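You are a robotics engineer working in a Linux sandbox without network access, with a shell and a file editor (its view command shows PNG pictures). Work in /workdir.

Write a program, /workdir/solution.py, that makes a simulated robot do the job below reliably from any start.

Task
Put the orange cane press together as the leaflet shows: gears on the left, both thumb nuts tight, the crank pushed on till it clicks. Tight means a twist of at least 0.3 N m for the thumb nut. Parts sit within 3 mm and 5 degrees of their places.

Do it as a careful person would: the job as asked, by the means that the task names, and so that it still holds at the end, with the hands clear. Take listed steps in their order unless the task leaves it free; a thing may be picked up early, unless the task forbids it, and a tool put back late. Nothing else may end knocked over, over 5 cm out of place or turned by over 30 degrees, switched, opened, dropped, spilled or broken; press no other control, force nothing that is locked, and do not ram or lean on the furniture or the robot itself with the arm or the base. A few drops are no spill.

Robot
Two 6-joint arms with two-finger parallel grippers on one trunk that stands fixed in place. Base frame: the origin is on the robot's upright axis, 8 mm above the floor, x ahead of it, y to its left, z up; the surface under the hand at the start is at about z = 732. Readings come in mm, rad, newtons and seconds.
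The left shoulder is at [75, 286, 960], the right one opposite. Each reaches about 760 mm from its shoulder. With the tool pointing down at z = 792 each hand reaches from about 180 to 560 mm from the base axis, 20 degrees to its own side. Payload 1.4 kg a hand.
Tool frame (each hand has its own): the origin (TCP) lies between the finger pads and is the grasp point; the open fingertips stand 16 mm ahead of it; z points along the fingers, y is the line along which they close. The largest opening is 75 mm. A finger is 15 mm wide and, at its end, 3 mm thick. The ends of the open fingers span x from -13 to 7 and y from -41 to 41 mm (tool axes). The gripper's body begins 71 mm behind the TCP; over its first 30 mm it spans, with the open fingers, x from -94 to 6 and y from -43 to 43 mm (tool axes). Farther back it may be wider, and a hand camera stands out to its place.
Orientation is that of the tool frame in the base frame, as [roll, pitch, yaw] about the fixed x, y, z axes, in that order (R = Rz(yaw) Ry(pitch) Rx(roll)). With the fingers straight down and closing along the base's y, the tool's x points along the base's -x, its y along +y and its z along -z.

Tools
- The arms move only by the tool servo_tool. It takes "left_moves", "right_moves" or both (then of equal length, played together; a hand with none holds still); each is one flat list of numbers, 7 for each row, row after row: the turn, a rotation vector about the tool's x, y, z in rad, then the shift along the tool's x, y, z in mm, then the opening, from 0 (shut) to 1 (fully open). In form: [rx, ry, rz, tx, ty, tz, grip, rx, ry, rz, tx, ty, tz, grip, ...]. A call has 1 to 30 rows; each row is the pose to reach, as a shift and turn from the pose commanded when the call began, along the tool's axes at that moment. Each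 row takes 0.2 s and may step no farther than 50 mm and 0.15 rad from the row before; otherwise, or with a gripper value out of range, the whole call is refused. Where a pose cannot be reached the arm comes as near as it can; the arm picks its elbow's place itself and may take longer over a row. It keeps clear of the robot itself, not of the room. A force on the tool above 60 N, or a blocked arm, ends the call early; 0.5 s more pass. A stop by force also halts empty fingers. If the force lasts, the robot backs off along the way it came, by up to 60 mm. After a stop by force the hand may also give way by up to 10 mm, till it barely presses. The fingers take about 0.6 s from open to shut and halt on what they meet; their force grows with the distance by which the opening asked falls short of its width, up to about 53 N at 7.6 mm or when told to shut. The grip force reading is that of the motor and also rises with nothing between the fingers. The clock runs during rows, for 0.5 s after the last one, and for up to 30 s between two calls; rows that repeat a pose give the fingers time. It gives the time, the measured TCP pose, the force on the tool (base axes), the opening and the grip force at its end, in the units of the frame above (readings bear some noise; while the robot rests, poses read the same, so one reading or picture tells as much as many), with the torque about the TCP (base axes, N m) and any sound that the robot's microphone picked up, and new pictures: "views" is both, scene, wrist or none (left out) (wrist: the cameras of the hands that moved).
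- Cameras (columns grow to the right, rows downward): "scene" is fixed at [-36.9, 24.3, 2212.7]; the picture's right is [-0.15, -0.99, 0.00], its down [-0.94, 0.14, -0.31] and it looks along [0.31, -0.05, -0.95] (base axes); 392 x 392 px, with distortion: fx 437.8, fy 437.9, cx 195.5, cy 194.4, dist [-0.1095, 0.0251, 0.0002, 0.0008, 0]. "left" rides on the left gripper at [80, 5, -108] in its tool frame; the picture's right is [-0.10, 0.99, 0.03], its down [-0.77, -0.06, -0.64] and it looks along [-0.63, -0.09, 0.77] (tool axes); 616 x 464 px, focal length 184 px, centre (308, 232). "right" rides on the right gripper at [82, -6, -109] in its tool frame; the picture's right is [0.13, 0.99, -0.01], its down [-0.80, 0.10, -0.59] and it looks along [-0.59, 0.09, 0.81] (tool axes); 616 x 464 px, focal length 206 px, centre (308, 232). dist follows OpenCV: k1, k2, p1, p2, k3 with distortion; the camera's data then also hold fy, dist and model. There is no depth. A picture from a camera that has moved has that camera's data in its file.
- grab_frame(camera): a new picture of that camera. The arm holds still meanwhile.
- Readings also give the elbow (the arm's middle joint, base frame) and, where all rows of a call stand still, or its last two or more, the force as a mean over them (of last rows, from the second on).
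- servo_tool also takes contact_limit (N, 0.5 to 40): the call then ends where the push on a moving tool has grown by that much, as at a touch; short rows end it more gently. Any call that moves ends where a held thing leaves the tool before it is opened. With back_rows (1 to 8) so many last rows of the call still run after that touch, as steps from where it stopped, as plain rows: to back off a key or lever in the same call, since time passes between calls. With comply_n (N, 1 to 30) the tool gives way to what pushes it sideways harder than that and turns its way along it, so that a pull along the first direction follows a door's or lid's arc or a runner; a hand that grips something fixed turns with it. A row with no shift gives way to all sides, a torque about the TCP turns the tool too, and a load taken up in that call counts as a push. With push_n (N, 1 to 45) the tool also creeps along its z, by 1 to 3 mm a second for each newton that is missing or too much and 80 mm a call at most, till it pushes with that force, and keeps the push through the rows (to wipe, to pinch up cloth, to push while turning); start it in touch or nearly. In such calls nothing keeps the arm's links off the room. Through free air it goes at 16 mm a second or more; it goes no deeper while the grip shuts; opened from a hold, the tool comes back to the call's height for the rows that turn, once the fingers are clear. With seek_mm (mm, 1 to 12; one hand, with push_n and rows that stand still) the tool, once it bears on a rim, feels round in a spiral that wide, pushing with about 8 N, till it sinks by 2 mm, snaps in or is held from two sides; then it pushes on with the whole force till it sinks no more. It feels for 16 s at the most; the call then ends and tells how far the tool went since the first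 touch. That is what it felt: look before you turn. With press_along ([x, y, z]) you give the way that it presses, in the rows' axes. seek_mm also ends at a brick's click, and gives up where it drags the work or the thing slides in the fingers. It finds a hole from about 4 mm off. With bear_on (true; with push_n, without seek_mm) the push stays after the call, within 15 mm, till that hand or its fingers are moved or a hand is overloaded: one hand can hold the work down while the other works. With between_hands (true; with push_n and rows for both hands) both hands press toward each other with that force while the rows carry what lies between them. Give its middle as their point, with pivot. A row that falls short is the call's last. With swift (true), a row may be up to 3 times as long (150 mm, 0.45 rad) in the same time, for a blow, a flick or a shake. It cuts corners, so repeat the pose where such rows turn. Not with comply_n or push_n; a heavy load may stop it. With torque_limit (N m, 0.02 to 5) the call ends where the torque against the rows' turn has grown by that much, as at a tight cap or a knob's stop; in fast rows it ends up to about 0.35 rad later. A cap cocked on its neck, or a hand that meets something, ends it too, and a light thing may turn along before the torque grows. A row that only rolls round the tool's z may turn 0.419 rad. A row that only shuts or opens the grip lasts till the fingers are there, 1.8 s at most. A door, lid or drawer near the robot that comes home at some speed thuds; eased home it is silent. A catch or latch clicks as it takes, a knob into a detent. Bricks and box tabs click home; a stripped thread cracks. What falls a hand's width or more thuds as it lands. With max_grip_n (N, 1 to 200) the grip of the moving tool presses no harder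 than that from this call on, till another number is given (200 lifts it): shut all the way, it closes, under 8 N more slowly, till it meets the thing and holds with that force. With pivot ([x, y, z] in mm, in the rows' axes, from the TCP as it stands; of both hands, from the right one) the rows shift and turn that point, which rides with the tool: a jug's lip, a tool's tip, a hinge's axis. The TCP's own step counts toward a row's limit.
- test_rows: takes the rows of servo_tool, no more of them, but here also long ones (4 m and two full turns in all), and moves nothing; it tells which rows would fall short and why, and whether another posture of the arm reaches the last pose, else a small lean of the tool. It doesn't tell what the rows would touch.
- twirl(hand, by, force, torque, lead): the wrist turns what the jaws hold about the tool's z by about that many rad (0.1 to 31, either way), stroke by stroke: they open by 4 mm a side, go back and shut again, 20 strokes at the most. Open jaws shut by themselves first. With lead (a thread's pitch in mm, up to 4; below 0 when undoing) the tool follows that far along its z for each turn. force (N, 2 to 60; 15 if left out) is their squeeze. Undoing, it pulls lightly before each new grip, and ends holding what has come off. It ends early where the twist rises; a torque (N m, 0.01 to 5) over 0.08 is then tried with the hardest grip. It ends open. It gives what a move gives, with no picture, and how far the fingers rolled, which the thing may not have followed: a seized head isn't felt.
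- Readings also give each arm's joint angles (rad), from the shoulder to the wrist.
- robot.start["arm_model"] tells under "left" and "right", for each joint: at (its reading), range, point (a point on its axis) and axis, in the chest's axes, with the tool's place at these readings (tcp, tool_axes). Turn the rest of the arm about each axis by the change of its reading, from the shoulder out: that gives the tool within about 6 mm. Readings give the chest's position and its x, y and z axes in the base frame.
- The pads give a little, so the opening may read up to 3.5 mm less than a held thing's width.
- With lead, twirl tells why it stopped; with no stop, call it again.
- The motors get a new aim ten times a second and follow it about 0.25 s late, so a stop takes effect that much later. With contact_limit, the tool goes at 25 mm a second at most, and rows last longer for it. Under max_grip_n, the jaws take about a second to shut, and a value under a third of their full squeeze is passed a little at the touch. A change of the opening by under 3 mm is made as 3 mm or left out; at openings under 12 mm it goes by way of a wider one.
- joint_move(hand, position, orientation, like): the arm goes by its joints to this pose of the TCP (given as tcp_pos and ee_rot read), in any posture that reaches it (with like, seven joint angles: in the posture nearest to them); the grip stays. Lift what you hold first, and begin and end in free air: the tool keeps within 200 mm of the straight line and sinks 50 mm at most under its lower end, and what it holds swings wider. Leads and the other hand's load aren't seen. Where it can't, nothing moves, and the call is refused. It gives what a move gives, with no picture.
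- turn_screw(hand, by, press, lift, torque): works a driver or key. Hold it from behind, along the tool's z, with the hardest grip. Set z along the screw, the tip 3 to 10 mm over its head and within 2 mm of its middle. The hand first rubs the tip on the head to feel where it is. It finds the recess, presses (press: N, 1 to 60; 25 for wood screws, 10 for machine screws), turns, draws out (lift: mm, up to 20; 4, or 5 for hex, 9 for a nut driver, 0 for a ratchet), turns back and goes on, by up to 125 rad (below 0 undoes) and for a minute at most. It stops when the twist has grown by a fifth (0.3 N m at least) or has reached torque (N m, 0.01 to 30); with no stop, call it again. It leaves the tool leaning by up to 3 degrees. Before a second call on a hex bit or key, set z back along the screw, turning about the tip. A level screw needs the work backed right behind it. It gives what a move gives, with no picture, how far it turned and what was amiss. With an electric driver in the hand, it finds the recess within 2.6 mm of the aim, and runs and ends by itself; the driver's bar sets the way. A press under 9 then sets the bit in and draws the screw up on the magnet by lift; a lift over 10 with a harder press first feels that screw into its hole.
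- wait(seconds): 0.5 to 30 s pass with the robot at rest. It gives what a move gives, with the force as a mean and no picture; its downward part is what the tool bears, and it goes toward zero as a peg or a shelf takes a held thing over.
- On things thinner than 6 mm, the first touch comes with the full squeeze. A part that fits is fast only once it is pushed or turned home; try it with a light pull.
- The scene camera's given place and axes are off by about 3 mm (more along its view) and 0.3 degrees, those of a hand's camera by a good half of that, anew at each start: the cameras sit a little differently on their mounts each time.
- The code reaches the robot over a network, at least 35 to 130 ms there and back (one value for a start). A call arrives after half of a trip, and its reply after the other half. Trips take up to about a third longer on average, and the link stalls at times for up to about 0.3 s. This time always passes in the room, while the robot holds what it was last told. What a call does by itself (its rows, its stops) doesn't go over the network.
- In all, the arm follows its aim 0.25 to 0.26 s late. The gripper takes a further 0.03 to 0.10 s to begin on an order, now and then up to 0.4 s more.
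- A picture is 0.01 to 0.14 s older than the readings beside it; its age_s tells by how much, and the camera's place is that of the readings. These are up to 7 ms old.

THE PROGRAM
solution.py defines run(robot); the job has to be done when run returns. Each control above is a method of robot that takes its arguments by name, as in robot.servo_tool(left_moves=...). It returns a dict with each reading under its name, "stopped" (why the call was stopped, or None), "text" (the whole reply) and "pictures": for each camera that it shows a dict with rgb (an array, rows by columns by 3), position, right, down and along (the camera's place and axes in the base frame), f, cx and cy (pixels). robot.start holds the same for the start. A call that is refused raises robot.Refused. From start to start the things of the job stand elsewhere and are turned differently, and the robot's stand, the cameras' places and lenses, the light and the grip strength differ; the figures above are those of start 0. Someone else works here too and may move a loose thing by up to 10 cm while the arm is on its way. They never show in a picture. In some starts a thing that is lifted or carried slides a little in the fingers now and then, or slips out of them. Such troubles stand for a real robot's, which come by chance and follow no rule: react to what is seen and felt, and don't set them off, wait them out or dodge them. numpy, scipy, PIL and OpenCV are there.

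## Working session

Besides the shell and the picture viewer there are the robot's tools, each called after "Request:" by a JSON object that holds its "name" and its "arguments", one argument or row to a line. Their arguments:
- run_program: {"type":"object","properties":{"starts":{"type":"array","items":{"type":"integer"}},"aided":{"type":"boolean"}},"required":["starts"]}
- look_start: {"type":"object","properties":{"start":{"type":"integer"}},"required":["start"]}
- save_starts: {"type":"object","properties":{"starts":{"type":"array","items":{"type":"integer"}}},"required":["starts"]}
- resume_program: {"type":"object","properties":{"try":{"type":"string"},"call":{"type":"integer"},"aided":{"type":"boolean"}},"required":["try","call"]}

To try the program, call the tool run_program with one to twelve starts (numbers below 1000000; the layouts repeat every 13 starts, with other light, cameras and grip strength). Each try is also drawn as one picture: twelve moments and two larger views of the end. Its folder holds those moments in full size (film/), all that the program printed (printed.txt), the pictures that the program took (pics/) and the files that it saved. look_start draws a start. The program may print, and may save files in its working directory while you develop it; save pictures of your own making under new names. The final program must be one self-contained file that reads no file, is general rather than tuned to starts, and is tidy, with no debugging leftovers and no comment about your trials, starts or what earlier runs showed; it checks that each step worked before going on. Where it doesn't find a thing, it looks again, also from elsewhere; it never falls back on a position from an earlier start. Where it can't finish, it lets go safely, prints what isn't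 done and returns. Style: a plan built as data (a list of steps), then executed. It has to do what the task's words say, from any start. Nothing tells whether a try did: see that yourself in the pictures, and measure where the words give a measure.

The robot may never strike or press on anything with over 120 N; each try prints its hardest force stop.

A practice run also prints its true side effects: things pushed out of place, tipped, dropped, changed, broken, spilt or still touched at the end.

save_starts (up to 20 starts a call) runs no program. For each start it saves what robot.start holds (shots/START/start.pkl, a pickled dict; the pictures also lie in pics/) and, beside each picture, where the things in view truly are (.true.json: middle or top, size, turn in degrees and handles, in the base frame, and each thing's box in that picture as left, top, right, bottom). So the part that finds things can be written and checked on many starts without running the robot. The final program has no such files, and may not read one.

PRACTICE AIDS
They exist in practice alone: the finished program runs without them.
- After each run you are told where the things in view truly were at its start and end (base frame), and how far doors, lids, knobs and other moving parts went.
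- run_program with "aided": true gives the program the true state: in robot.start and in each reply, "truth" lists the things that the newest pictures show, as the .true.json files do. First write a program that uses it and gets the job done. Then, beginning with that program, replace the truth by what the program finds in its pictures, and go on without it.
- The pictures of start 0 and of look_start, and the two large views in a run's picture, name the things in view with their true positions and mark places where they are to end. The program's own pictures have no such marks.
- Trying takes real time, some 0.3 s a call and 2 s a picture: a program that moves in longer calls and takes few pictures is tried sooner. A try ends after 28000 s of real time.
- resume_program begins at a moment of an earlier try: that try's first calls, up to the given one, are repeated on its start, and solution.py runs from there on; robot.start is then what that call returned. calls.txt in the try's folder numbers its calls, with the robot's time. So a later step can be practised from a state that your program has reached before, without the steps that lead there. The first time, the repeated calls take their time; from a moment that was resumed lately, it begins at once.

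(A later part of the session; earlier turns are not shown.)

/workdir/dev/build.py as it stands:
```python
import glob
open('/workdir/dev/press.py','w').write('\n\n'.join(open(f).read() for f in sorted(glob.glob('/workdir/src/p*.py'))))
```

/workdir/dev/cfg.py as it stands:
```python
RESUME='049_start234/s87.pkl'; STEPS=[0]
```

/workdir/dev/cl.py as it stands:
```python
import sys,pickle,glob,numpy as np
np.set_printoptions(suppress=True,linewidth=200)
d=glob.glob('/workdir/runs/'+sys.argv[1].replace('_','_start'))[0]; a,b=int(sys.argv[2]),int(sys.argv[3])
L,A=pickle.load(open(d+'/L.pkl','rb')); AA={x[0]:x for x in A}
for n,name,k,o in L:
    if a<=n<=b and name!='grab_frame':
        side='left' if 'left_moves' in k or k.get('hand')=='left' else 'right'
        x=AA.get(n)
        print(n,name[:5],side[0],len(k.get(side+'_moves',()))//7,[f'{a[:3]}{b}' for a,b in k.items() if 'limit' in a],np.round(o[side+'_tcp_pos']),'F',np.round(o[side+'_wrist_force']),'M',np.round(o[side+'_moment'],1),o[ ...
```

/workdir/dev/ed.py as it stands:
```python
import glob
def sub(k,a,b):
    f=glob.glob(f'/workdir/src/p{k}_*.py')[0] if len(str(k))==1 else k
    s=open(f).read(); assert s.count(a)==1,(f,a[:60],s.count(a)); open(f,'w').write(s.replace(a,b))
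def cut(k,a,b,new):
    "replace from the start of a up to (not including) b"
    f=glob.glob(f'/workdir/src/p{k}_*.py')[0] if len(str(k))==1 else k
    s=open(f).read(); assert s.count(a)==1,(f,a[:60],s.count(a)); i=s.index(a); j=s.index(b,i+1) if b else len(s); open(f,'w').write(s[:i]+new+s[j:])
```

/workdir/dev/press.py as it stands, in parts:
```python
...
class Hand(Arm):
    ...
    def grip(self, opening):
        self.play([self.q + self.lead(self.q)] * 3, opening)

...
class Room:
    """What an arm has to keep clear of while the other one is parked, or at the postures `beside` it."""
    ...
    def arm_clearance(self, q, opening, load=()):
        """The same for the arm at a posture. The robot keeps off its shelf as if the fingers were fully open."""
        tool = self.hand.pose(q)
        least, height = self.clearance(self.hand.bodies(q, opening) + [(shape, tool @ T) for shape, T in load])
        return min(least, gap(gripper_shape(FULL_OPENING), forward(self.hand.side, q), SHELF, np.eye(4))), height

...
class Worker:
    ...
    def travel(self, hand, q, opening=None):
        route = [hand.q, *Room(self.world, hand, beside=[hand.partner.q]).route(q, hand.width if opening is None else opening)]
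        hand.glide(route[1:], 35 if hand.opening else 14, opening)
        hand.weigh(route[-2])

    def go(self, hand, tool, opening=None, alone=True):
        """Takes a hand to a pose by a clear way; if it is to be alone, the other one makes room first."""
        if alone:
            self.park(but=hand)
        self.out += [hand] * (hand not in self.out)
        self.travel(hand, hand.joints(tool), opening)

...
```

```bash
cd /workdir; cat runs/050_start234/log.txt | cut -c1-200; cd dev; python3 cl.py 050_234 104 116
```

```text
  /workdir/runs/050_start234
[87] juice pan t=0 cpu=0
  [90] tried 0.69 frame 0.63 moved [ 1.   1.2  0.4  0.2 -3.6  0.1] true [ 455.7 -154.   730.9]
  [90-90] locate 0.69
  [94] tried 0.54 frame 0.59 moved [-4.   3.1 -4.3 -1.5 -1.2 -1.9] true [ 453.  -156.   735.6]
  [94-94] locate 0.54
  [98] tried 0.68 frame 0.58 moved [-4.9  1.4 -2.2  2.  -3.   1.2] true [ 454.5 -153.7  733.5]
  [98-98] locate 0.68
  [102] tried 0.61 frame 0.60 moved [ 0.4  1.4  2.3 -0.5 -2.5 -0.2] true [ 456.  -154.4  729. ]
  [102-102] locate 0.61
  [106-107] settle 0.8 [-1.2 -1.6 -2.7 -0.2 -0.1 -0.2] F[ 0. -0. -0.]
  [107-108] feel True off [-1.7 -0.2 -0.4  0.  -0.   0.1] F[0. 0. 1.]
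juice pan: the juice pan lay too far in
[110] juice pan t=260 cpu=13
   [111] !! stopped in row 17 (right hand): the force on the tool passed its limit at 60 N (the readings are from after the stop); the commanded pose is now the measured one
  [117] tried 0.70 frame 0.65 moved [-1.2  1.1 -2.6 -1.8 -0.4 -0.3] true [ 455.1 -155.6  733.9]
  [117-117] locate 0.70
  [121] tried 0.76 frame 0.64 moved [-1.5 -0.9  1.2  2.8 -0.   0.2] true [ 455.6 -152.6  730.1]
  [121-121] locate 0.76
  [110-121] check_seat off [-1.5 -0.9  1.2  2.8 -0.   0.2] truth [454.0, -154.0, 755.0] -92.0 0
END 121 297.7 21 MB 205
104 servo l 2 [] [ 158.  572. 1040.] F [1. 2. 1.] M [-0.  0. -0.] 75.0 lead [-0.2 -0.8  0.6  0.6 -0.3  0.5] 
105 servo r 26 [] [ 430. -145.  809.] F [ 0. -0.  1.] M [0. 0. 0.] 0.0 lead [-0.3  1.   0.6 -0.5  0.1 -0.1] 
107 servo r 3 [] [ 434. -149.  811.] F [ 0. -0. -0.] M [0. 0. 0.] 0.0 lead [ 0.1 -0.5  0.2 -0.2 -0.2 -0.1] 
108 servo r 10 ['con11'] [ 433. -148.  773.] F [0. 0. 1.] M [-0.  0. -0.] 0.0 lead [ 0.2  1.4  0.5 -0.5 -0.6 -0.5] 
109 servo r 11 [] [ 409. -150.  768.] F [3. 0. 1.] M [ 0. -0.  0.] 0.0 lead [ 0.5  0.3  0.4  3.6 -0.9  0.3] 
110 servo r 9 [] [ 401. -147.  822.] F [ 0. -0. -2.] M [-0. -0.  0.] 0.0 lead [ 0.4 -1.4 -0.7  0.2 -0.5  0.5] 
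111 servo r 20 [] [ 411. -139.  836.] F [1. 1. 0.] M [-0.4 -0.1  0.4] 60.7 lead  stopped in row 17 (right hand): the force on the tool passed its limit
112 joint l 0 [] [ 158.  572. 1040.] F [ 1.  0. -1.] M [-0.  0. -0.] 75.0 lead  
113 joint r 0 [] [ 410. -137.  836.] F [-0.  0. -0.] M [ 0.  0. -0.] 57.9 lead  
114 servo r 27 [] [ 158. -572. 1041.] F [ 1. -0. -1.] M [ 0. -0. -0.] 74.8 lead [-0.3 -0.8 -0.7  0.3  0.4 -0.6] 
115 servo l 30 [] [ 471. -137.  951.] F [-3.  4. -0.] M [ 0.  0. -0.] 75.0 lead  
116 servo l 1 [] [ 473. -139.  952.] F [-1.  3.  1.] M [ 0.  0. -0.] 75.0 lead [ 0.3  0.9 -0.4 -0.8  0.6  0. ] 
```

View /workdir/runs/050_start234/film.png

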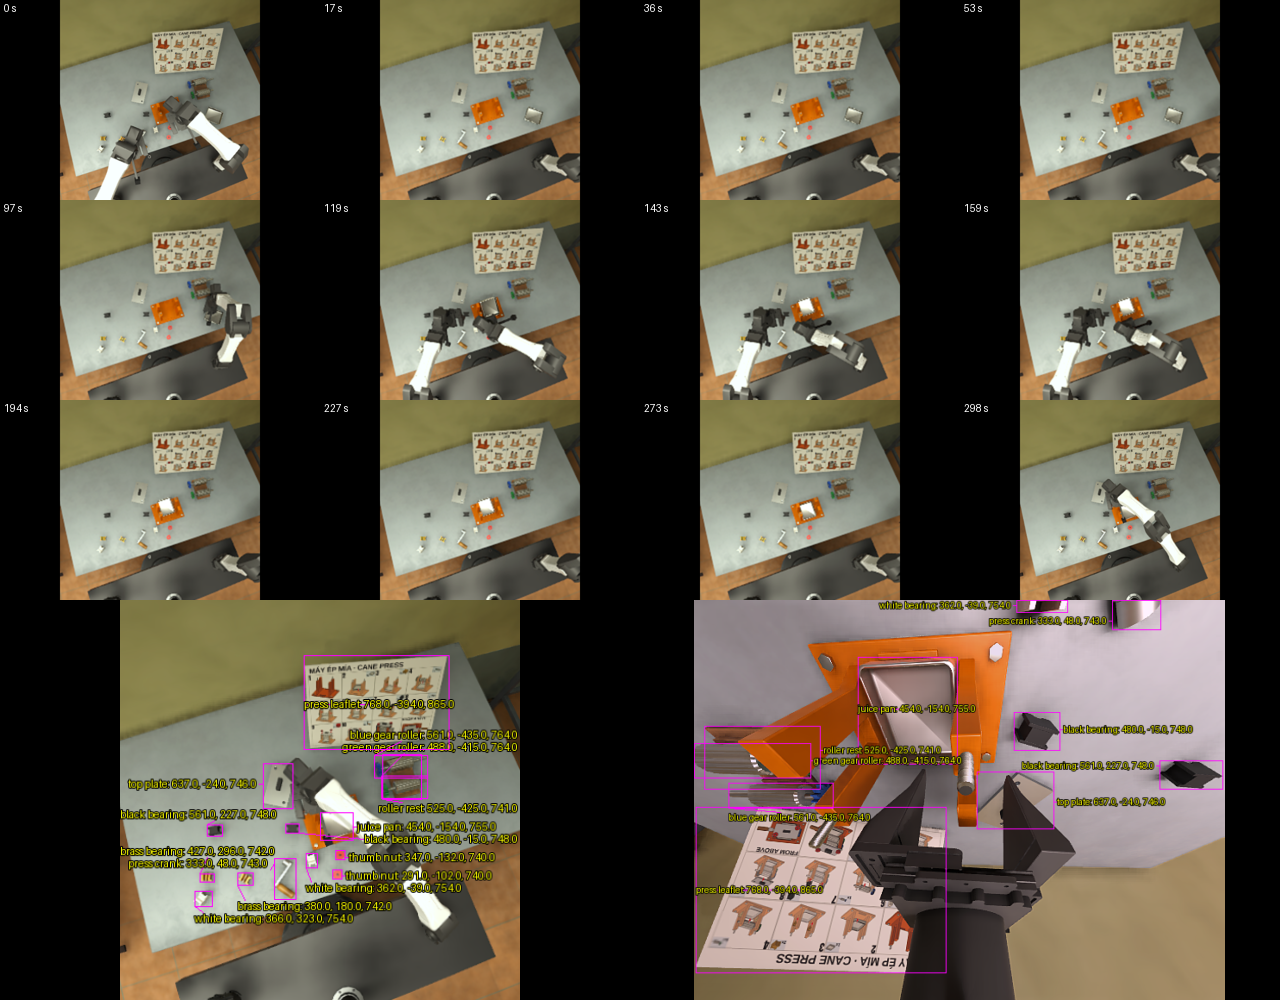

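```bash
cd /workdir/dev; cat > e1.py <<'E'
from ed import *
sub(9,'''        route = [hand.q, *Room(self.world, hand, beside=[hand.partner.q]).route(q, hand.width if opening is None else opening)]
''','''        """Takes a hand to a posture by a clear way. Fingers that have no room to open do so at its end."""
        room = Room(self.world, hand, beside=[hand.partner.q])
        if opening and opening > hand.width + 1 and room.arm_clearance(hand.q, opening)[0] < 8:
            self.travel(hand, q)
            return hand.grip(opening)
        route = [hand.q, *room.route(q, hand.width if opening is None else opening)]
''')
sub(9,'''"""Takes a hand to a pose by a clear way; if it is to be alone''','''"""Takes a hand to a tool pose; if it is to be alone''')
E
python3 e1.py; cd ..; python3 dev/build.py; cat dev/slips.py; echo "RESUME='049_start232/s85.pkl'; STEPS=[1,2]" > dev/cfg.py; ls runs/049_start232/s*.pkl | sed 's/.*\/s//' | sort -n | head
```

```text
"forced slips, for practice"
from dv import *
def arm_slips(w,P,lean=True,steps=range(13),span=(0.05,0.9)):
    rng=np.random.default_rng(int(os.getcwd().split('start')[-1])); done=set(); play=Hand.play; cur=[None]; adv=Worker.advance
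    def advance(w,s,p): cur[0]=s; return adv(w,s,p)
    Worker.advance=advance
    def slip(h,aims,openings=None,**k):
        f=sys._getframe(2); t=[t for t in w.world.things if t.carrier is h]
        if f.f_code.co_name!='travel' or not t or cur[0] in done or PLAN.index(cur[0]) not in steps: return play(h,aims,openings,**k)
        done.add(cur[0]); n=max(3,int(len(aims)*rng.uniform(*span))+1); aims=aims[:n]; o=np.zeros(len(aims)); o[-2:]=min(75,h.width+25)
        with contextlib.suppress(Setback): play(h,aims,o); h.grip(0)
        P.grab_frame(camera='scene'); T=P.truth; h.picture(); c=centre(w.world,t[0]); m=[x for x in T+P.truth if t[0].kind.name in x['name']]; x=m and min(m,key=lambda x:norm((c-x['centre'])[:2]))
        print(f'   [{P.n}] !! SLIP {n} at {c.round().astype(int)} -> ',x and (np.array(x['centre']).astype(int).tolist(),x['tilt']))
        raise Setback('slip')
    Hand.play=slip
    def fit(w,h,t,s,r):
        W=w.world
        if s not in done: w.go(h,W.frame.pose()@W.sized(raised(s.releases[r],(s.entry+s.hover-s.drops[r])*s.direction))@inv(t.place.value))
        w.put_back(t); t.fitted=True; h.picture(); m=[x for x in P.truth if t.kind.name in x['name']]; x=m and min(m,key=lambda x:norm(centre(W,t)-x['centre']))
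        print(f"   [{P.n}] !! OK tilt {math.acos(np.clip(t.pose()[2,2],-1,1))/DEG:.0f}",x and (x['tilt'],round(norm(centre(W,t)-x['centre']))))
    if lean:
        co=Worker.carry_out; Worker.carry_out=lambda w,s:co(w,s) or print('FAILED') or True
        press.MOST_MOVES=14
        for s in PLAN: s.fit=fit
27.pkl
38.pkl
77.pkl
85.pkl
87.pkl
99.pkl
107.pkl
117.pkl
149.pkl
152.pkl
```

Request:
{"name": "resume_program", "arguments": {
  "try": "049_start232",
  "call": 85,
  "aided": true
}}

```text
start 232: the program ran to its end; ended at 327 s after 55 calls; force stops 0; side effects: none; picture: runs/051_start232/film.png
truly, at the start (base frame, mm): juice pan middle [393.0, 209.0, 756.0], turned 131.0 degrees; brass bearing middle [387.0, -149.0, 755.0], turned 133.0 degrees; brass bearing middle [341.0, -75.0, 755.0], turned -46.0 degrees; white bearing middle [311.0, 384.0, 768.0], turned -151.0 degrees; white bearing middle [496.0, 243.0, 768.0], turned -91.0 degrees; black bearing middle [324.0, 108.0, 761.0], turned 124.0 degrees; black bearing middle [327.0, 320.0, 761.0], turned -104.0 degrees; green gear roller middle [525.0, -228.0, 777.0], turned -89.0 degrees; blue gear roller middle [601.0, -201.0, 777.0], turned -142.0 degrees; top plate middle [648.0, 114.0, 759.0], turned -113.0 degrees; thumb nut middle [605.0, 341.0, 753.0], turned 28.0 degrees; thumb nut middle [316.0, -24.0, 753.0], turned -99.0 degrees; press crank middle [376.0, -234.0, 756.0], turned 173.0 degrees; roller rest middle [561.0, -211.0, 753.0], turned -55.0 degrees; press leaflet middle [843.0, -285.0, 877.0], turned -81.0 degrees
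truly, at the end (base frame, mm): juice pan middle [474.0, -20.0, 769.0], turned 97.0 degrees; brass bearing middle [479.0, -79.0, 802.0], turned 96.0 degrees; brass bearing middle [466.0, 38.0, 802.0], turned -83.0 degrees; white bearing middle [311.0, 384.0, 768.0], turned -151.0 degrees; white bearing middle [496.0, 243.0, 768.0], turned -91.0 degrees; black bearing middle [324.0, 108.0, 761.0], turned 124.0 degrees; black bearing middle [327.0, 320.0, 761.0], turned -104.0 degrees; green gear roller middle [525.0, -228.0, 777.0], turned -89.0 degrees; blue gear roller middle [601.0, -201.0, 777.0], turned -142.0 degrees; top plate middle [648.0, 114.0, 759.0], turned -113.0 degrees; thumb nut middle [605.0, 341.0, 753.0], turned 28.0 degrees; thumb nut middle [316.0, -24.0, 753.0], turned -99.0 degrees; press crank middle [376.0, -234.0, 756.0], turned 173.0 degrees; roller rest middle [561.0, -211.0, 753.0], turned -55.0 degrees; press leaflet middle [843.0, -285.0, 877.0], turned -81.0 degrees
```

```bash
cd /workdir; cat dev/cfg.py; cut -c1-170 runs/051_start232/log.txt | grep -v "settle\|weigh"
```

```text
RESUME='049_start232/s85.pkl'; STEPS=[1,2]
  /workdir/runs/051_start232
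[85] left brass bearing t=0 cpu=0
  [85-85] best_grip right at [341. -73. 747.] turn -0 tilt 35
  [87] confirm 0.52 frame 0.66 moved [0. 0. 0. 0. 0. 0.] true [470.9 -20.3 743.4]
  [87] tried 0.59 frame 0.66 moved [-0.1 -0.3 -0.3  0.  -0.  -0.9] true [471.4 -21.4 743.8]
  [90-91] grip 0 -> 25.6
[92] left brass bearing t=212 cpu=4
  [93] track 59 64 fr 68 moved [-3.2 -1.1 -1.6 -9.5 12.7 -0.3] true [470.7 -20.  746. ] tilt 16.7/1
  [98] track 28 72 47 65 47 66 fr 68 62 moved [  2.8   0.7   2.9   0.1 -14.7   1.6] true [471.9 -20.2 745.3] tilt 13.6/15
  [101] track 53 60 53 60 fr 70 67 moved [-0.3 -0.  -0.1 -0.1  0.3 -0.3] true [472.2 -20.5 744.2] tilt 1.6/1
  [106] track 54 62 54 62 fr 68 67 moved [ 0.3  0.  -0.2  0.   0.  -0.1] true [471.9 -20.7 744.4] tilt 0.6/2
  depth 7.4 [-0.5 -0.6 -1.2]
  [107-108] feel True off [ 0.6  0.2 -2.6  0.2 -0.2 -0.2] F[0. 1. 0.]
  left 53.4
[110] left brass bearing t=250 cpu=8
  [113] tried 0.57 frame 0.65 moved [ 0.8  0.5 -1.2  0.6 -0.   0.4] true [472.6 -20.5 745.3]
  [113-113] locate 0.57
  [110-113] check_seat off [ 0.8  0.5 -1.2  0.6 -0.   0.4] truth [466.0, 38.0, 802.0] -83.0 0
[113] right brass bearing t=259 cpu=10
  [113-113] best_grip right at [ 387. -145.  748.] turn -0 tilt 25
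  [115] confirm 0.50 frame 0.69 moved [0. 0. 0. 0. 0. 0.] true [470.9 -21.9 743.5]
  [115] tried 0.50 frame 0.69 moved [ 0.9  0.6  0.  -0.   0.  -0. ] true [470.  -22.6 743.5]
  [118-119] grip 0 -> 25.5
[120] right brass bearing t=280 cpu=13
  [121] track 63 62 fr 68 moved [-1.1  0.5 -0.4 -0.6  1.1  0.1] true [471.  -22.2 744.1] tilt 2.3/1
  [126] track 54 61 53 62 fr 66 73 moved [-1.2 -0.3  0.9 -0.1  0.  -0.2] true [471.3 -21.9 744.6] tilt 1.7/1
  [129] track 46 66 46 66 fr 68 72 moved [-0.7 -0.1  0.1  0.1  0.5  0.1] true [471.7 -21.7 744.3] tilt 1.5/1
  depth 4.9 [ 0.4 -0.4 -1.5]
  depth 12.8 [-0.1  0.1 -1. ]
  [134-135] feel True off [-0.9  0.7 -1.3  0.3 -0.   0.1] F[ 0.  0. -0.]
  left 46.7
[137] right brass bearing t=318 cpu=17
  [140] tried 0.56 frame 0.63 moved [-0.3  1.4  0.   2.4  0.2  0.2] true [471.7 -21.9 744. ]
  [140-140] locate 0.56
  [137-140] check_seat off [-0.3  1.4  0.   2.4  0.2  0.2] truth [479.0, -79.0, 802.0] 96.0 0
END 140 326.9 19 MB 232
```

```bash
cd /workdir; cp /tmp/cfg0.py dev/cfg.py; cat dev/cfg.py; cp -r src dev/src_052; python3 dev/build.py; cat solution.py
```

```text
def pre(w,P):
    if int(os.getcwd().split('start')[-1])>=900:
        import slips; slips.arm_slips(w,P)
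import sys; sys.path.insert(0,'/workdir/dev')
from harness import run
```

Request:
{"name": "run_program", "arguments": {
  "starts": [250,251,252,253,254,255,256,257],
  "aided": true
}}

```text
start 250: the program ran to its end; ended at 2134 s after 1056 calls; force stops 0; side effects: none; picture: runs/052_start250/film.png
truly, at the start (base frame, mm): juice pan middle [394.0, -353.0, 749.0], turned -89.0 degrees; brass bearing middle [683.0, 176.0, 748.0], turned 147.0 degrees; brass bearing middle [315.0, 195.0, 748.0], turned -114.0 degrees; white bearing middle [499.0, 360.0, 760.0], turned 79.0 degrees; white bearing middle [393.0, 287.0, 760.0], turned -175.0 degrees; black bearing middle [621.0, 315.0, 754.0], turned -108.0 degrees; black bearing middle [400.0, 215.0, 754.0], turned -39.0 degrees; green gear roller middle [542.0, -333.0, 770.0], turned -68.0 degrees; blue gear roller middle [596.0, -289.0, 770.0], turned -52.0 degrees; top plate middle [524.0, 78.0, 752.0], turned -25.0 degrees; thumb nut middle [342.0, -91.0, 745.0], turned 83.0 degrees; thumb nut middle [384.0, -185.0, 745.0], turned 97.0 degrees; press crank middle [331.0, 56.0, 749.0], turned 37.0 degrees; roller rest middle [569.0, -311.0, 745.0], turned -39.0 degrees; press leaflet middle [840.0, -264.0, 870.0], turned -89.0 degrees
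truly, at the end (base frame, mm): juice pan middle [468.0, -94.0, 760.0], turned -88.0 degrees; brass bearing middle [469.0, -151.0, 793.0], turned 93.0 degrees; white bearing middle [469.0, -151.0, 826.0], turned 93.0 degrees; black bearing middle [469.0, -151.0, 866.0], turned 93.0 degrees; green gear roller middle [467.0, -86.0, 803.0], turned 3.0 degrees; blue gear roller middle [467.0, -101.0, 849.0], turned 3.0 degrees; top plate middle [467.0, -95.0, 898.0], turned -87.0 degrees; thumb nut middle [498.0, -149.0, 900.0], turned 99.0 degrees; thumb nut middle [435.0, -38.0, 900.0], turned 156.0 degrees; press crank middle [472.0, -218.0, 812.0], turned -178.0 degrees

start 251: the program ran to its end; ended at 1634 s after 787 calls; force stops 0; side effects: none; picture: runs/052_start251/film.png
truly, at the start (base frame, mm): juice pan middle [250.0, 247.0, 751.0], turned -103.0 degrees; brass bearing middle [562.0, 362.0, 750.0], turned -164.0 degrees; brass bearing middle [245.0, -30.0, 750.0], turned 150.0 degrees; white bearing middle [459.0, 44.0, 762.0], turned -64.0 degrees; white bearing middle [475.0, 311.0, 762.0], turned 11.0 degrees; black bearing middle [370.0, 389.0, 756.0], turned -112.0 degrees; black bearing middle [437.0, 242.0, 756.0], turned -43.0 degrees; green gear roller middle [361.0, -184.0, 771.0], turned -90.0 degrees; blue gear roller middle [432.0, -172.0, 771.0], turned -104.0 degrees; top plate middle [588.0, 159.0, 754.0], turned -86.0 degrees; thumb nut middle [233.0, 161.0, 748.0], turned -133.0 degrees; thumb nut middle [215.0, 37.0, 748.0], turned -88.0 degrees; press crank middle [226.0, -142.0, 751.0], turned -178.0 degrees; roller rest middle [396.0, -178.0, 749.0], turned -70.0 degrees; press leaflet middle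 [684.0, -200.0, 873.0], turned -85.0 degrees
truly, at the end (base frame, mm): juice pan middle [352.0, 60.0, 765.0], turned 89.0 degrees; brass bearing middle [353.0, 5.0, 793.0], turned -91.0 degrees; brass bearing middle [355.0, 114.0, 793.0], turned -91.0 degrees; white bearing middle [355.0, 113.0, 826.0], turned -91.0 degrees; white bearing middle [353.0, 4.0, 826.0], turned 89.0 degrees; black bearing middle [352.0, 4.0, 863.0], turned -91.0 degrees; black bearing middle [355.0, 113.0, 863.0], turned -91.0 degrees; green gear roller middle [353.0, 67.0, 803.0], turned 179.0 degrees; blue gear roller middle [354.0, 53.0, 847.0], turned -1.0 degrees; top plate middle [353.0, 60.0, 894.0], turned -91.0 degrees; thumb nut middle [380.0, 4.0, 895.0], turned -141.0 degrees; thumb nut middle [328.0, 114.0, 895.0], turned 175.0 degrees; press crank middle [351.0, -59.0, 811.0], turned 178.0 degrees

start 252: the program ran to its end; ended at 1878 s after 934 calls; force stops 0; side effects: none; picture: runs/052_start252/film.png
truly, at the start (base frame, mm): juice pan middle [380.0, 173.0, 756.0], turned 179.0 degrees; brass bearing middle [378.0, 307.0, 755.0], turned -67.0 degrees; brass bearing middle [283.0, 176.0, 755.0], turned 161.0 degrees; white bearing middle [367.0, 365.0, 768.0], turned 174.0 degrees; white bearing middle [711.0, 255.0, 768.0], turned -74.0 degrees; black bearing middle [478.0, 282.0, 761.0], turned 88.0 degrees; black bearing middle [297.0, 262.0, 761.0], turned 5.0 degrees; green gear roller middle [558.0, -261.0, 779.0], turned -43.0 degrees; blue gear roller middle [619.0, -219.0, 779.0], turned -48.0 degrees; top plate middle [636.0, 133.0, 759.0], turned 65.0 degrees; thumb nut middle [353.0, 18.0, 753.0], turned 94.0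 degrees; thumb nut middle [315.0, -142.0, 753.0], turned -105.0 degrees; press crank middle [370.0, -266.0, 756.0], turned 170.0 degrees; roller rest middle [588.0, -240.0, 753.0], turned -44.0 degrees; press leaflet middle [831.0, -233.0, 876.0], turned -79.0 degrees
truly, at the end (base frame, mm): juice pan middle [482.0, -39.0, 769.0], turned 90.0 degrees; brass bearing middle [482.0, -100.0, 803.0], turned -88.0 degrees; white bearing middle [482.0, -100.0, 839.0], turned 91.0 degrees; black bearing middle [482.0, -99.0, 880.0], turned -88.0 degrees; green gear roller middle [481.0, -32.0, 814.0], turned -179.0 degrees; blue gear roller middle [481.0, -46.0, 862.0], turned 1.0 degrees; top plate middle [480.0, -38.0, 914.0], turned 91.0 degrees; thumb nut middle [449.0, 21.0, 916.0], turned -155.0 degrees; thumb nut middle [512.0, -99.0, 916.0], turned -44.0 degrees; press crank middle [485.0, -170.0, 823.0], turned 1.0 degrees

start 253: the program ran to its end; ended at 2080 s after 1019 calls; force stops 0; side effects: none; picture: runs/052_start253/film.png
truly, at the start (base frame, mm): juice pan middle [328.0, -7.0, 761.0], turned 1.0 degrees; brass bearing middle [438.0, -123.0, 760.0], turned 162.0 degrees; brass bearing middle [215.0, 49.0, 760.0], turned 63.0 degrees; white bearing middle [459.0, 190.0, 773.0], turned -150.0 degrees; white bearing middle [535.0, 99.0, 773.0], turned -27.0 degrees; black bearing middle [483.0, -219.0, 766.0], turned 139.0 degrees; black bearing middle [386.0, 227.0, 766.0], turned -26.0 degrees; green gear roller middle [672.0, -203.0, 784.0], turned -48.0 degrees; blue gear roller middle [733.0, -167.0, 784.0], turned -50.0 degrees; top plate middle [607.0, 241.0, 764.0], turned 101.0 degrees; thumb nut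 middle [237.0, 156.0, 758.0], turned -132.0 degrees; thumb nut middle [345.0, 326.0, 758.0], turned 88.0 degrees; press crank middle [579.0, -331.0, 761.0], turned -119.0 degrees; roller rest middle [702.0, -185.0, 758.0], turned -49.0 degrees
truly, at the end (base frame, mm): juice pan middle [514.0, -35.0, 777.0], turned 133.0 degrees; brass bearing middle [472.0, 7.0, 807.0], turned 133.0 degrees; brass bearing middle [552.0, -82.0, 807.0], turned -48.0 degrees; white bearing middle [553.0, -82.0, 843.0], turned 133.0 degrees; white bearing middle [472.0, 7.0, 843.0], turned -48.0 degrees; black bearing middle [472.0, 7.0, 884.0], turned 132.0 degrees; black bearing middle [552.0, -81.0, 884.0], turned -47.0 degrees; green gear roller middle [508.0, -33.0, 818.0], turned -138.0 degrees; blue gear roller middle [517.0, -42.0, 866.0], turned 43.0 degrees; top plate middle [512.0, -39.0, 918.0], turned 132.0 degrees; thumb nut middle [450.0, -13.0, 919.0], turned 12.0 degrees; thumb nut middle [574.0, -61.0, 919.0], turned -12.0 degrees; press crank middle [599.0, -133.0, 827.0], turned -138.0 degrees

start 254: the program ran to its end; ended at 1562 s after 779 calls; force stops 0; side effects: none; picture: runs/052_start254/film.png
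truly, at the start (base frame, mm): juice pan middle [386.0, 97.0, 745.0], turned -14.0 degrees; brass bearing middle [310.0, -176.0, 745.0], turned 24.0 degrees; brass bearing middle [455.0, 50.0, 745.0], turned 164.0 degrees; white bearing middle [281.0, 274.0, 756.0], turned -137.0 degrees; white bearing middle [309.0, -282.0, 756.0], turned 104.0 degrees; black bearing middle [521.0, 228.0, 750.0], turned 9.0 degrees; black bearing middle [375.0, 289.0, 750.0], turned -45.0 degrees; green gear roller middle [457.0, -378.0, 768.0], turned 23.0 degrees; blue gear roller middle [523.0, -362.0, 768.0], turned 24.0 degrees; top plate middle [558.0, -79.0, 748.0], turned -85.0 degrees; thumb nut middle [358.0, -18.0, 742.0], turned 153.0 degrees; thumb nut middle [272.0, -123.0, 742.0], turned -135.0 degrees; press crank middle [320.0, -399.0, 745.0], turned 171.0 degrees; roller rest middle [490.0, -370.0, 744.0], turned -65.0 degrees
truly, at the end (base frame, mm): juice pan middle [403.0, -166.0, 757.0], turned -93.0 degrees; brass bearing middle [406.0, -113.0, 787.0], turned 86.0 degrees; brass bearing middle [398.0, -221.0, 787.0], turned 86.0 degrees; white bearing middle [398.0, -222.0, 819.0], turned -94.0 degrees; white bearing middle [406.0, -113.0, 819.0], turned 86.0 degrees; black bearing middle [406.0, -113.0, 857.0], turned 86.0 degrees; black bearing middle [398.0, -221.0, 857.0], turned -94.0 degrees; green gear roller middle [403.0, -160.0, 797.0], turned 176.0 degrees; blue gear roller middle [402.0, -174.0, 841.0], turned -4.0 degrees; top plate middle [403.0, -166.0, 887.0], turned -94.0 degrees; thumb nut middle [379.0, -111.0, 889.0], turned 140.0 degrees; press crank middle [394.0, -285.0, 805.0], turned 0.0 degrees

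start 255: the program ran to its end; ended at 1592 s after 786 calls; force stops 0; side effects: none; picture: runs/052_start255/film.png
truly, at the start (base frame, mm): juice pan middle [278.0, 196.0, 745.0], turned -96.0 degrees; brass bearing middle [316.0, 488.0, 744.0], turned -47.0 degrees; brass bearing middle [462.0, 275.0, 744.0], turned -85.0 degrees; white bearing middle [387.0, 391.0, 756.0], turned -156.0 degrees; white bearing middle [427.0, 116.0, 756.0], turned -81.0 degrees; black bearing middle [315.0, 40.0, 750.0], turned 46.0 degrees; black bearing middle [481.0, 147.0, 750.0], turned -150.0 degrees; green gear roller middle [474.0, -254.0, 766.0], turned -71.0 degrees; blue gear roller middle [546.0, -240.0, 766.0], turned -68.0 degrees; top plate middle [647.0, 164.0, 748.0], turned -32.0 degrees; thumb nut middle [245.0, 92.0, 742.0], turned -104.0 degrees; thumb nut middle [302.0, -65.0, 742.0], turned -159.0 degrees; press crank middle [281.0, -199.0, 745.0], turned 175.0 degrees; roller rest middle [510.0, -247.0, 742.0], turned -68.0 degrees; press leaflet middle [749.0, -223.0, 866.0], turned -98.0 degrees
truly, at the end (base frame, mm): juice pan middle [420.0, -9.0, 757.0], turned 89.0 degrees; brass bearing middle [420.0, -66.0, 789.0], turned -90.0 degrees; brass bearing middle [421.0, 47.0, 789.0], turned -91.0 degrees; white bearing middle [420.0, -66.0, 822.0], turned -91.0 degrees; white bearing middle [421.0, 47.0, 822.0], turned -91.0 degrees; black bearing middle [421.0, 47.0, 861.0], turned 90.0 degrees; green gear roller middle [421.0, -3.0, 799.0], turned 180.0 degrees; blue gear roller middle [420.0, -17.0, 845.0], turned -1.0 degrees; top plate middle [420.0, -9.0, 894.0], turned -91.0 degrees; thumb nut middle [448.0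, -67.0, 895.0], turned 162.0 degrees; thumb nut middle [392.0, 47.0, 895.0], turned -55.0 degrees; press crank middle [420.0, -133.0, 807.0], turned 0.0 degrees

start 256: the program ran to its end; ended at 2420 s after 1355 calls; force stops 0; side effects: none; picture: runs/052_start256/film.png
truly, at the start (base frame, mm): juice pan middle [426.0, 135.0, 742.0], turned -93.0 degrees; brass bearing middle [416.0, -86.0, 741.0], turned 40.0 degrees; brass bearing middle [420.0, -186.0, 741.0], turned 77.0 degrees; white bearing middle [347.0, 337.0, 753.0], turned -119.0 degrees; white bearing middle [565.0, 142.0, 753.0], turned -179.0 degrees; black bearing middle [405.0, 265.0, 747.0], turned -167.0 degrees; black bearing middle [346.0, 240.0, 747.0], turned 87.0 degrees; green gear roller middle [524.0, -278.0, 763.0], turned -87.0 degrees; blue gear roller middle [599.0, -283.0, 763.0], turned -84.0 degrees; top plate middle [676.0, 46.0, 745.0], turned 104.0 degrees; thumb nut middle [385.0, -12.0, 739.0], turned 175.0 degrees; thumb nut middle [437.0, 410.0, 739.0], turned -91.0 degrees; press crank middle [392.0, -310.0, 742.0], turned 172.0 degrees
truly, at the end (base frame, mm): juice pan middle [517.0, -72.0, 754.0], turned -87.0 degrees; brass bearing middle [512.0, -16.0, 786.0], turned 94.0 degrees; brass bearing middle [520.0, -130.0, 786.0], turned 94.0 degrees; white bearing middle [520.0, -130.0, 820.0], turned -86.0 degrees; white bearing middle [511.0, -16.0, 820.0], turned -86.0 degrees; black bearing middle [512.0, -16.0, 859.0], turned -86.0 degrees; black bearing middle [520.0, -130.0, 859.0], turned 94.0 degrees; green gear roller middle [515.0, -67.0, 797.0], turned -176.0 degrees; blue gear roller middle [516.0, -80.0, 842.0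], turned 4.0 degrees; top plate middle [517.0, -73.0, 891.0], turned 94.0 degrees; thumb nut middle [483.0, -18.0, 893.0], turned -53.0 degrees; thumb nut middle [548.0, -128.0, 893.0], turned 7.0 degrees; press crank middle [524.0, -196.0, 805.0], turned 180.0 degrees

start 257: the program ran to its end; ended at 1933 s after 981 calls; force stops 0; side effects: none; picture: runs/052_start257/film.png
truly, at the start (base frame, mm): juice pan middle [362.0, 50.0, 760.0], turned -130.0 degrees; brass bearing middle [346.0, -97.0, 759.0], turned -71.0 degrees; brass bearing middle [450.0, -324.0, 759.0], turned -16.0 degrees; white bearing middle [479.0, 38.0, 771.0], turned -81.0 degrees; white bearing middle [529.0, 335.0, 771.0], turned 131.0 degrees; black bearing middle [331.0, 247.0, 765.0], turned 82.0 degrees; black bearing middle [428.0, 323.0, 765.0], turned 17.0 degrees; green gear roller middle [561.0, -361.0, 783.0], turned -111.0 degrees; blue gear roller middle [627.0, -389.0, 783.0], turned -102.0 degrees; top plate middle [421.0, -423.0, 763.0], turned 15.0 degrees; thumb nut middle [571.0, 39.0, 757.0], turned -25.0 degrees; thumb nut middle [381.0, 170.0, 757.0], turned -74.0 degrees; press crank middle [651.0, 202.0, 760.0], turned 1.0 degrees; roller rest middle [594.0, -375.0, 759.0], turned -101.0 degrees; press leaflet middle [789.0, -262.0, 882.0], turned -85.0 degrees
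truly, at the end (base frame, mm): juice pan middle [501.0, -139.0, 772.0], turned -83.0 degrees; green gear roller middle [500.0, -134.0, 813.0], turned -174.0 degrees; blue gear roller middle [501.0, -146.0, 857.0], turned 7.0 degrees; top plate middle [502.0, -141.0, 905.0], turned 96.0 degrees; thumb nut middle [467.0, -89.0, 906.0], turned 6.0 degrees; thumb nut middle [534.0, -192.0, 906.0], turned -71.0 degrees; press crank middle [514.0, -258.0, 821.0], turned 19.0 degrees
```

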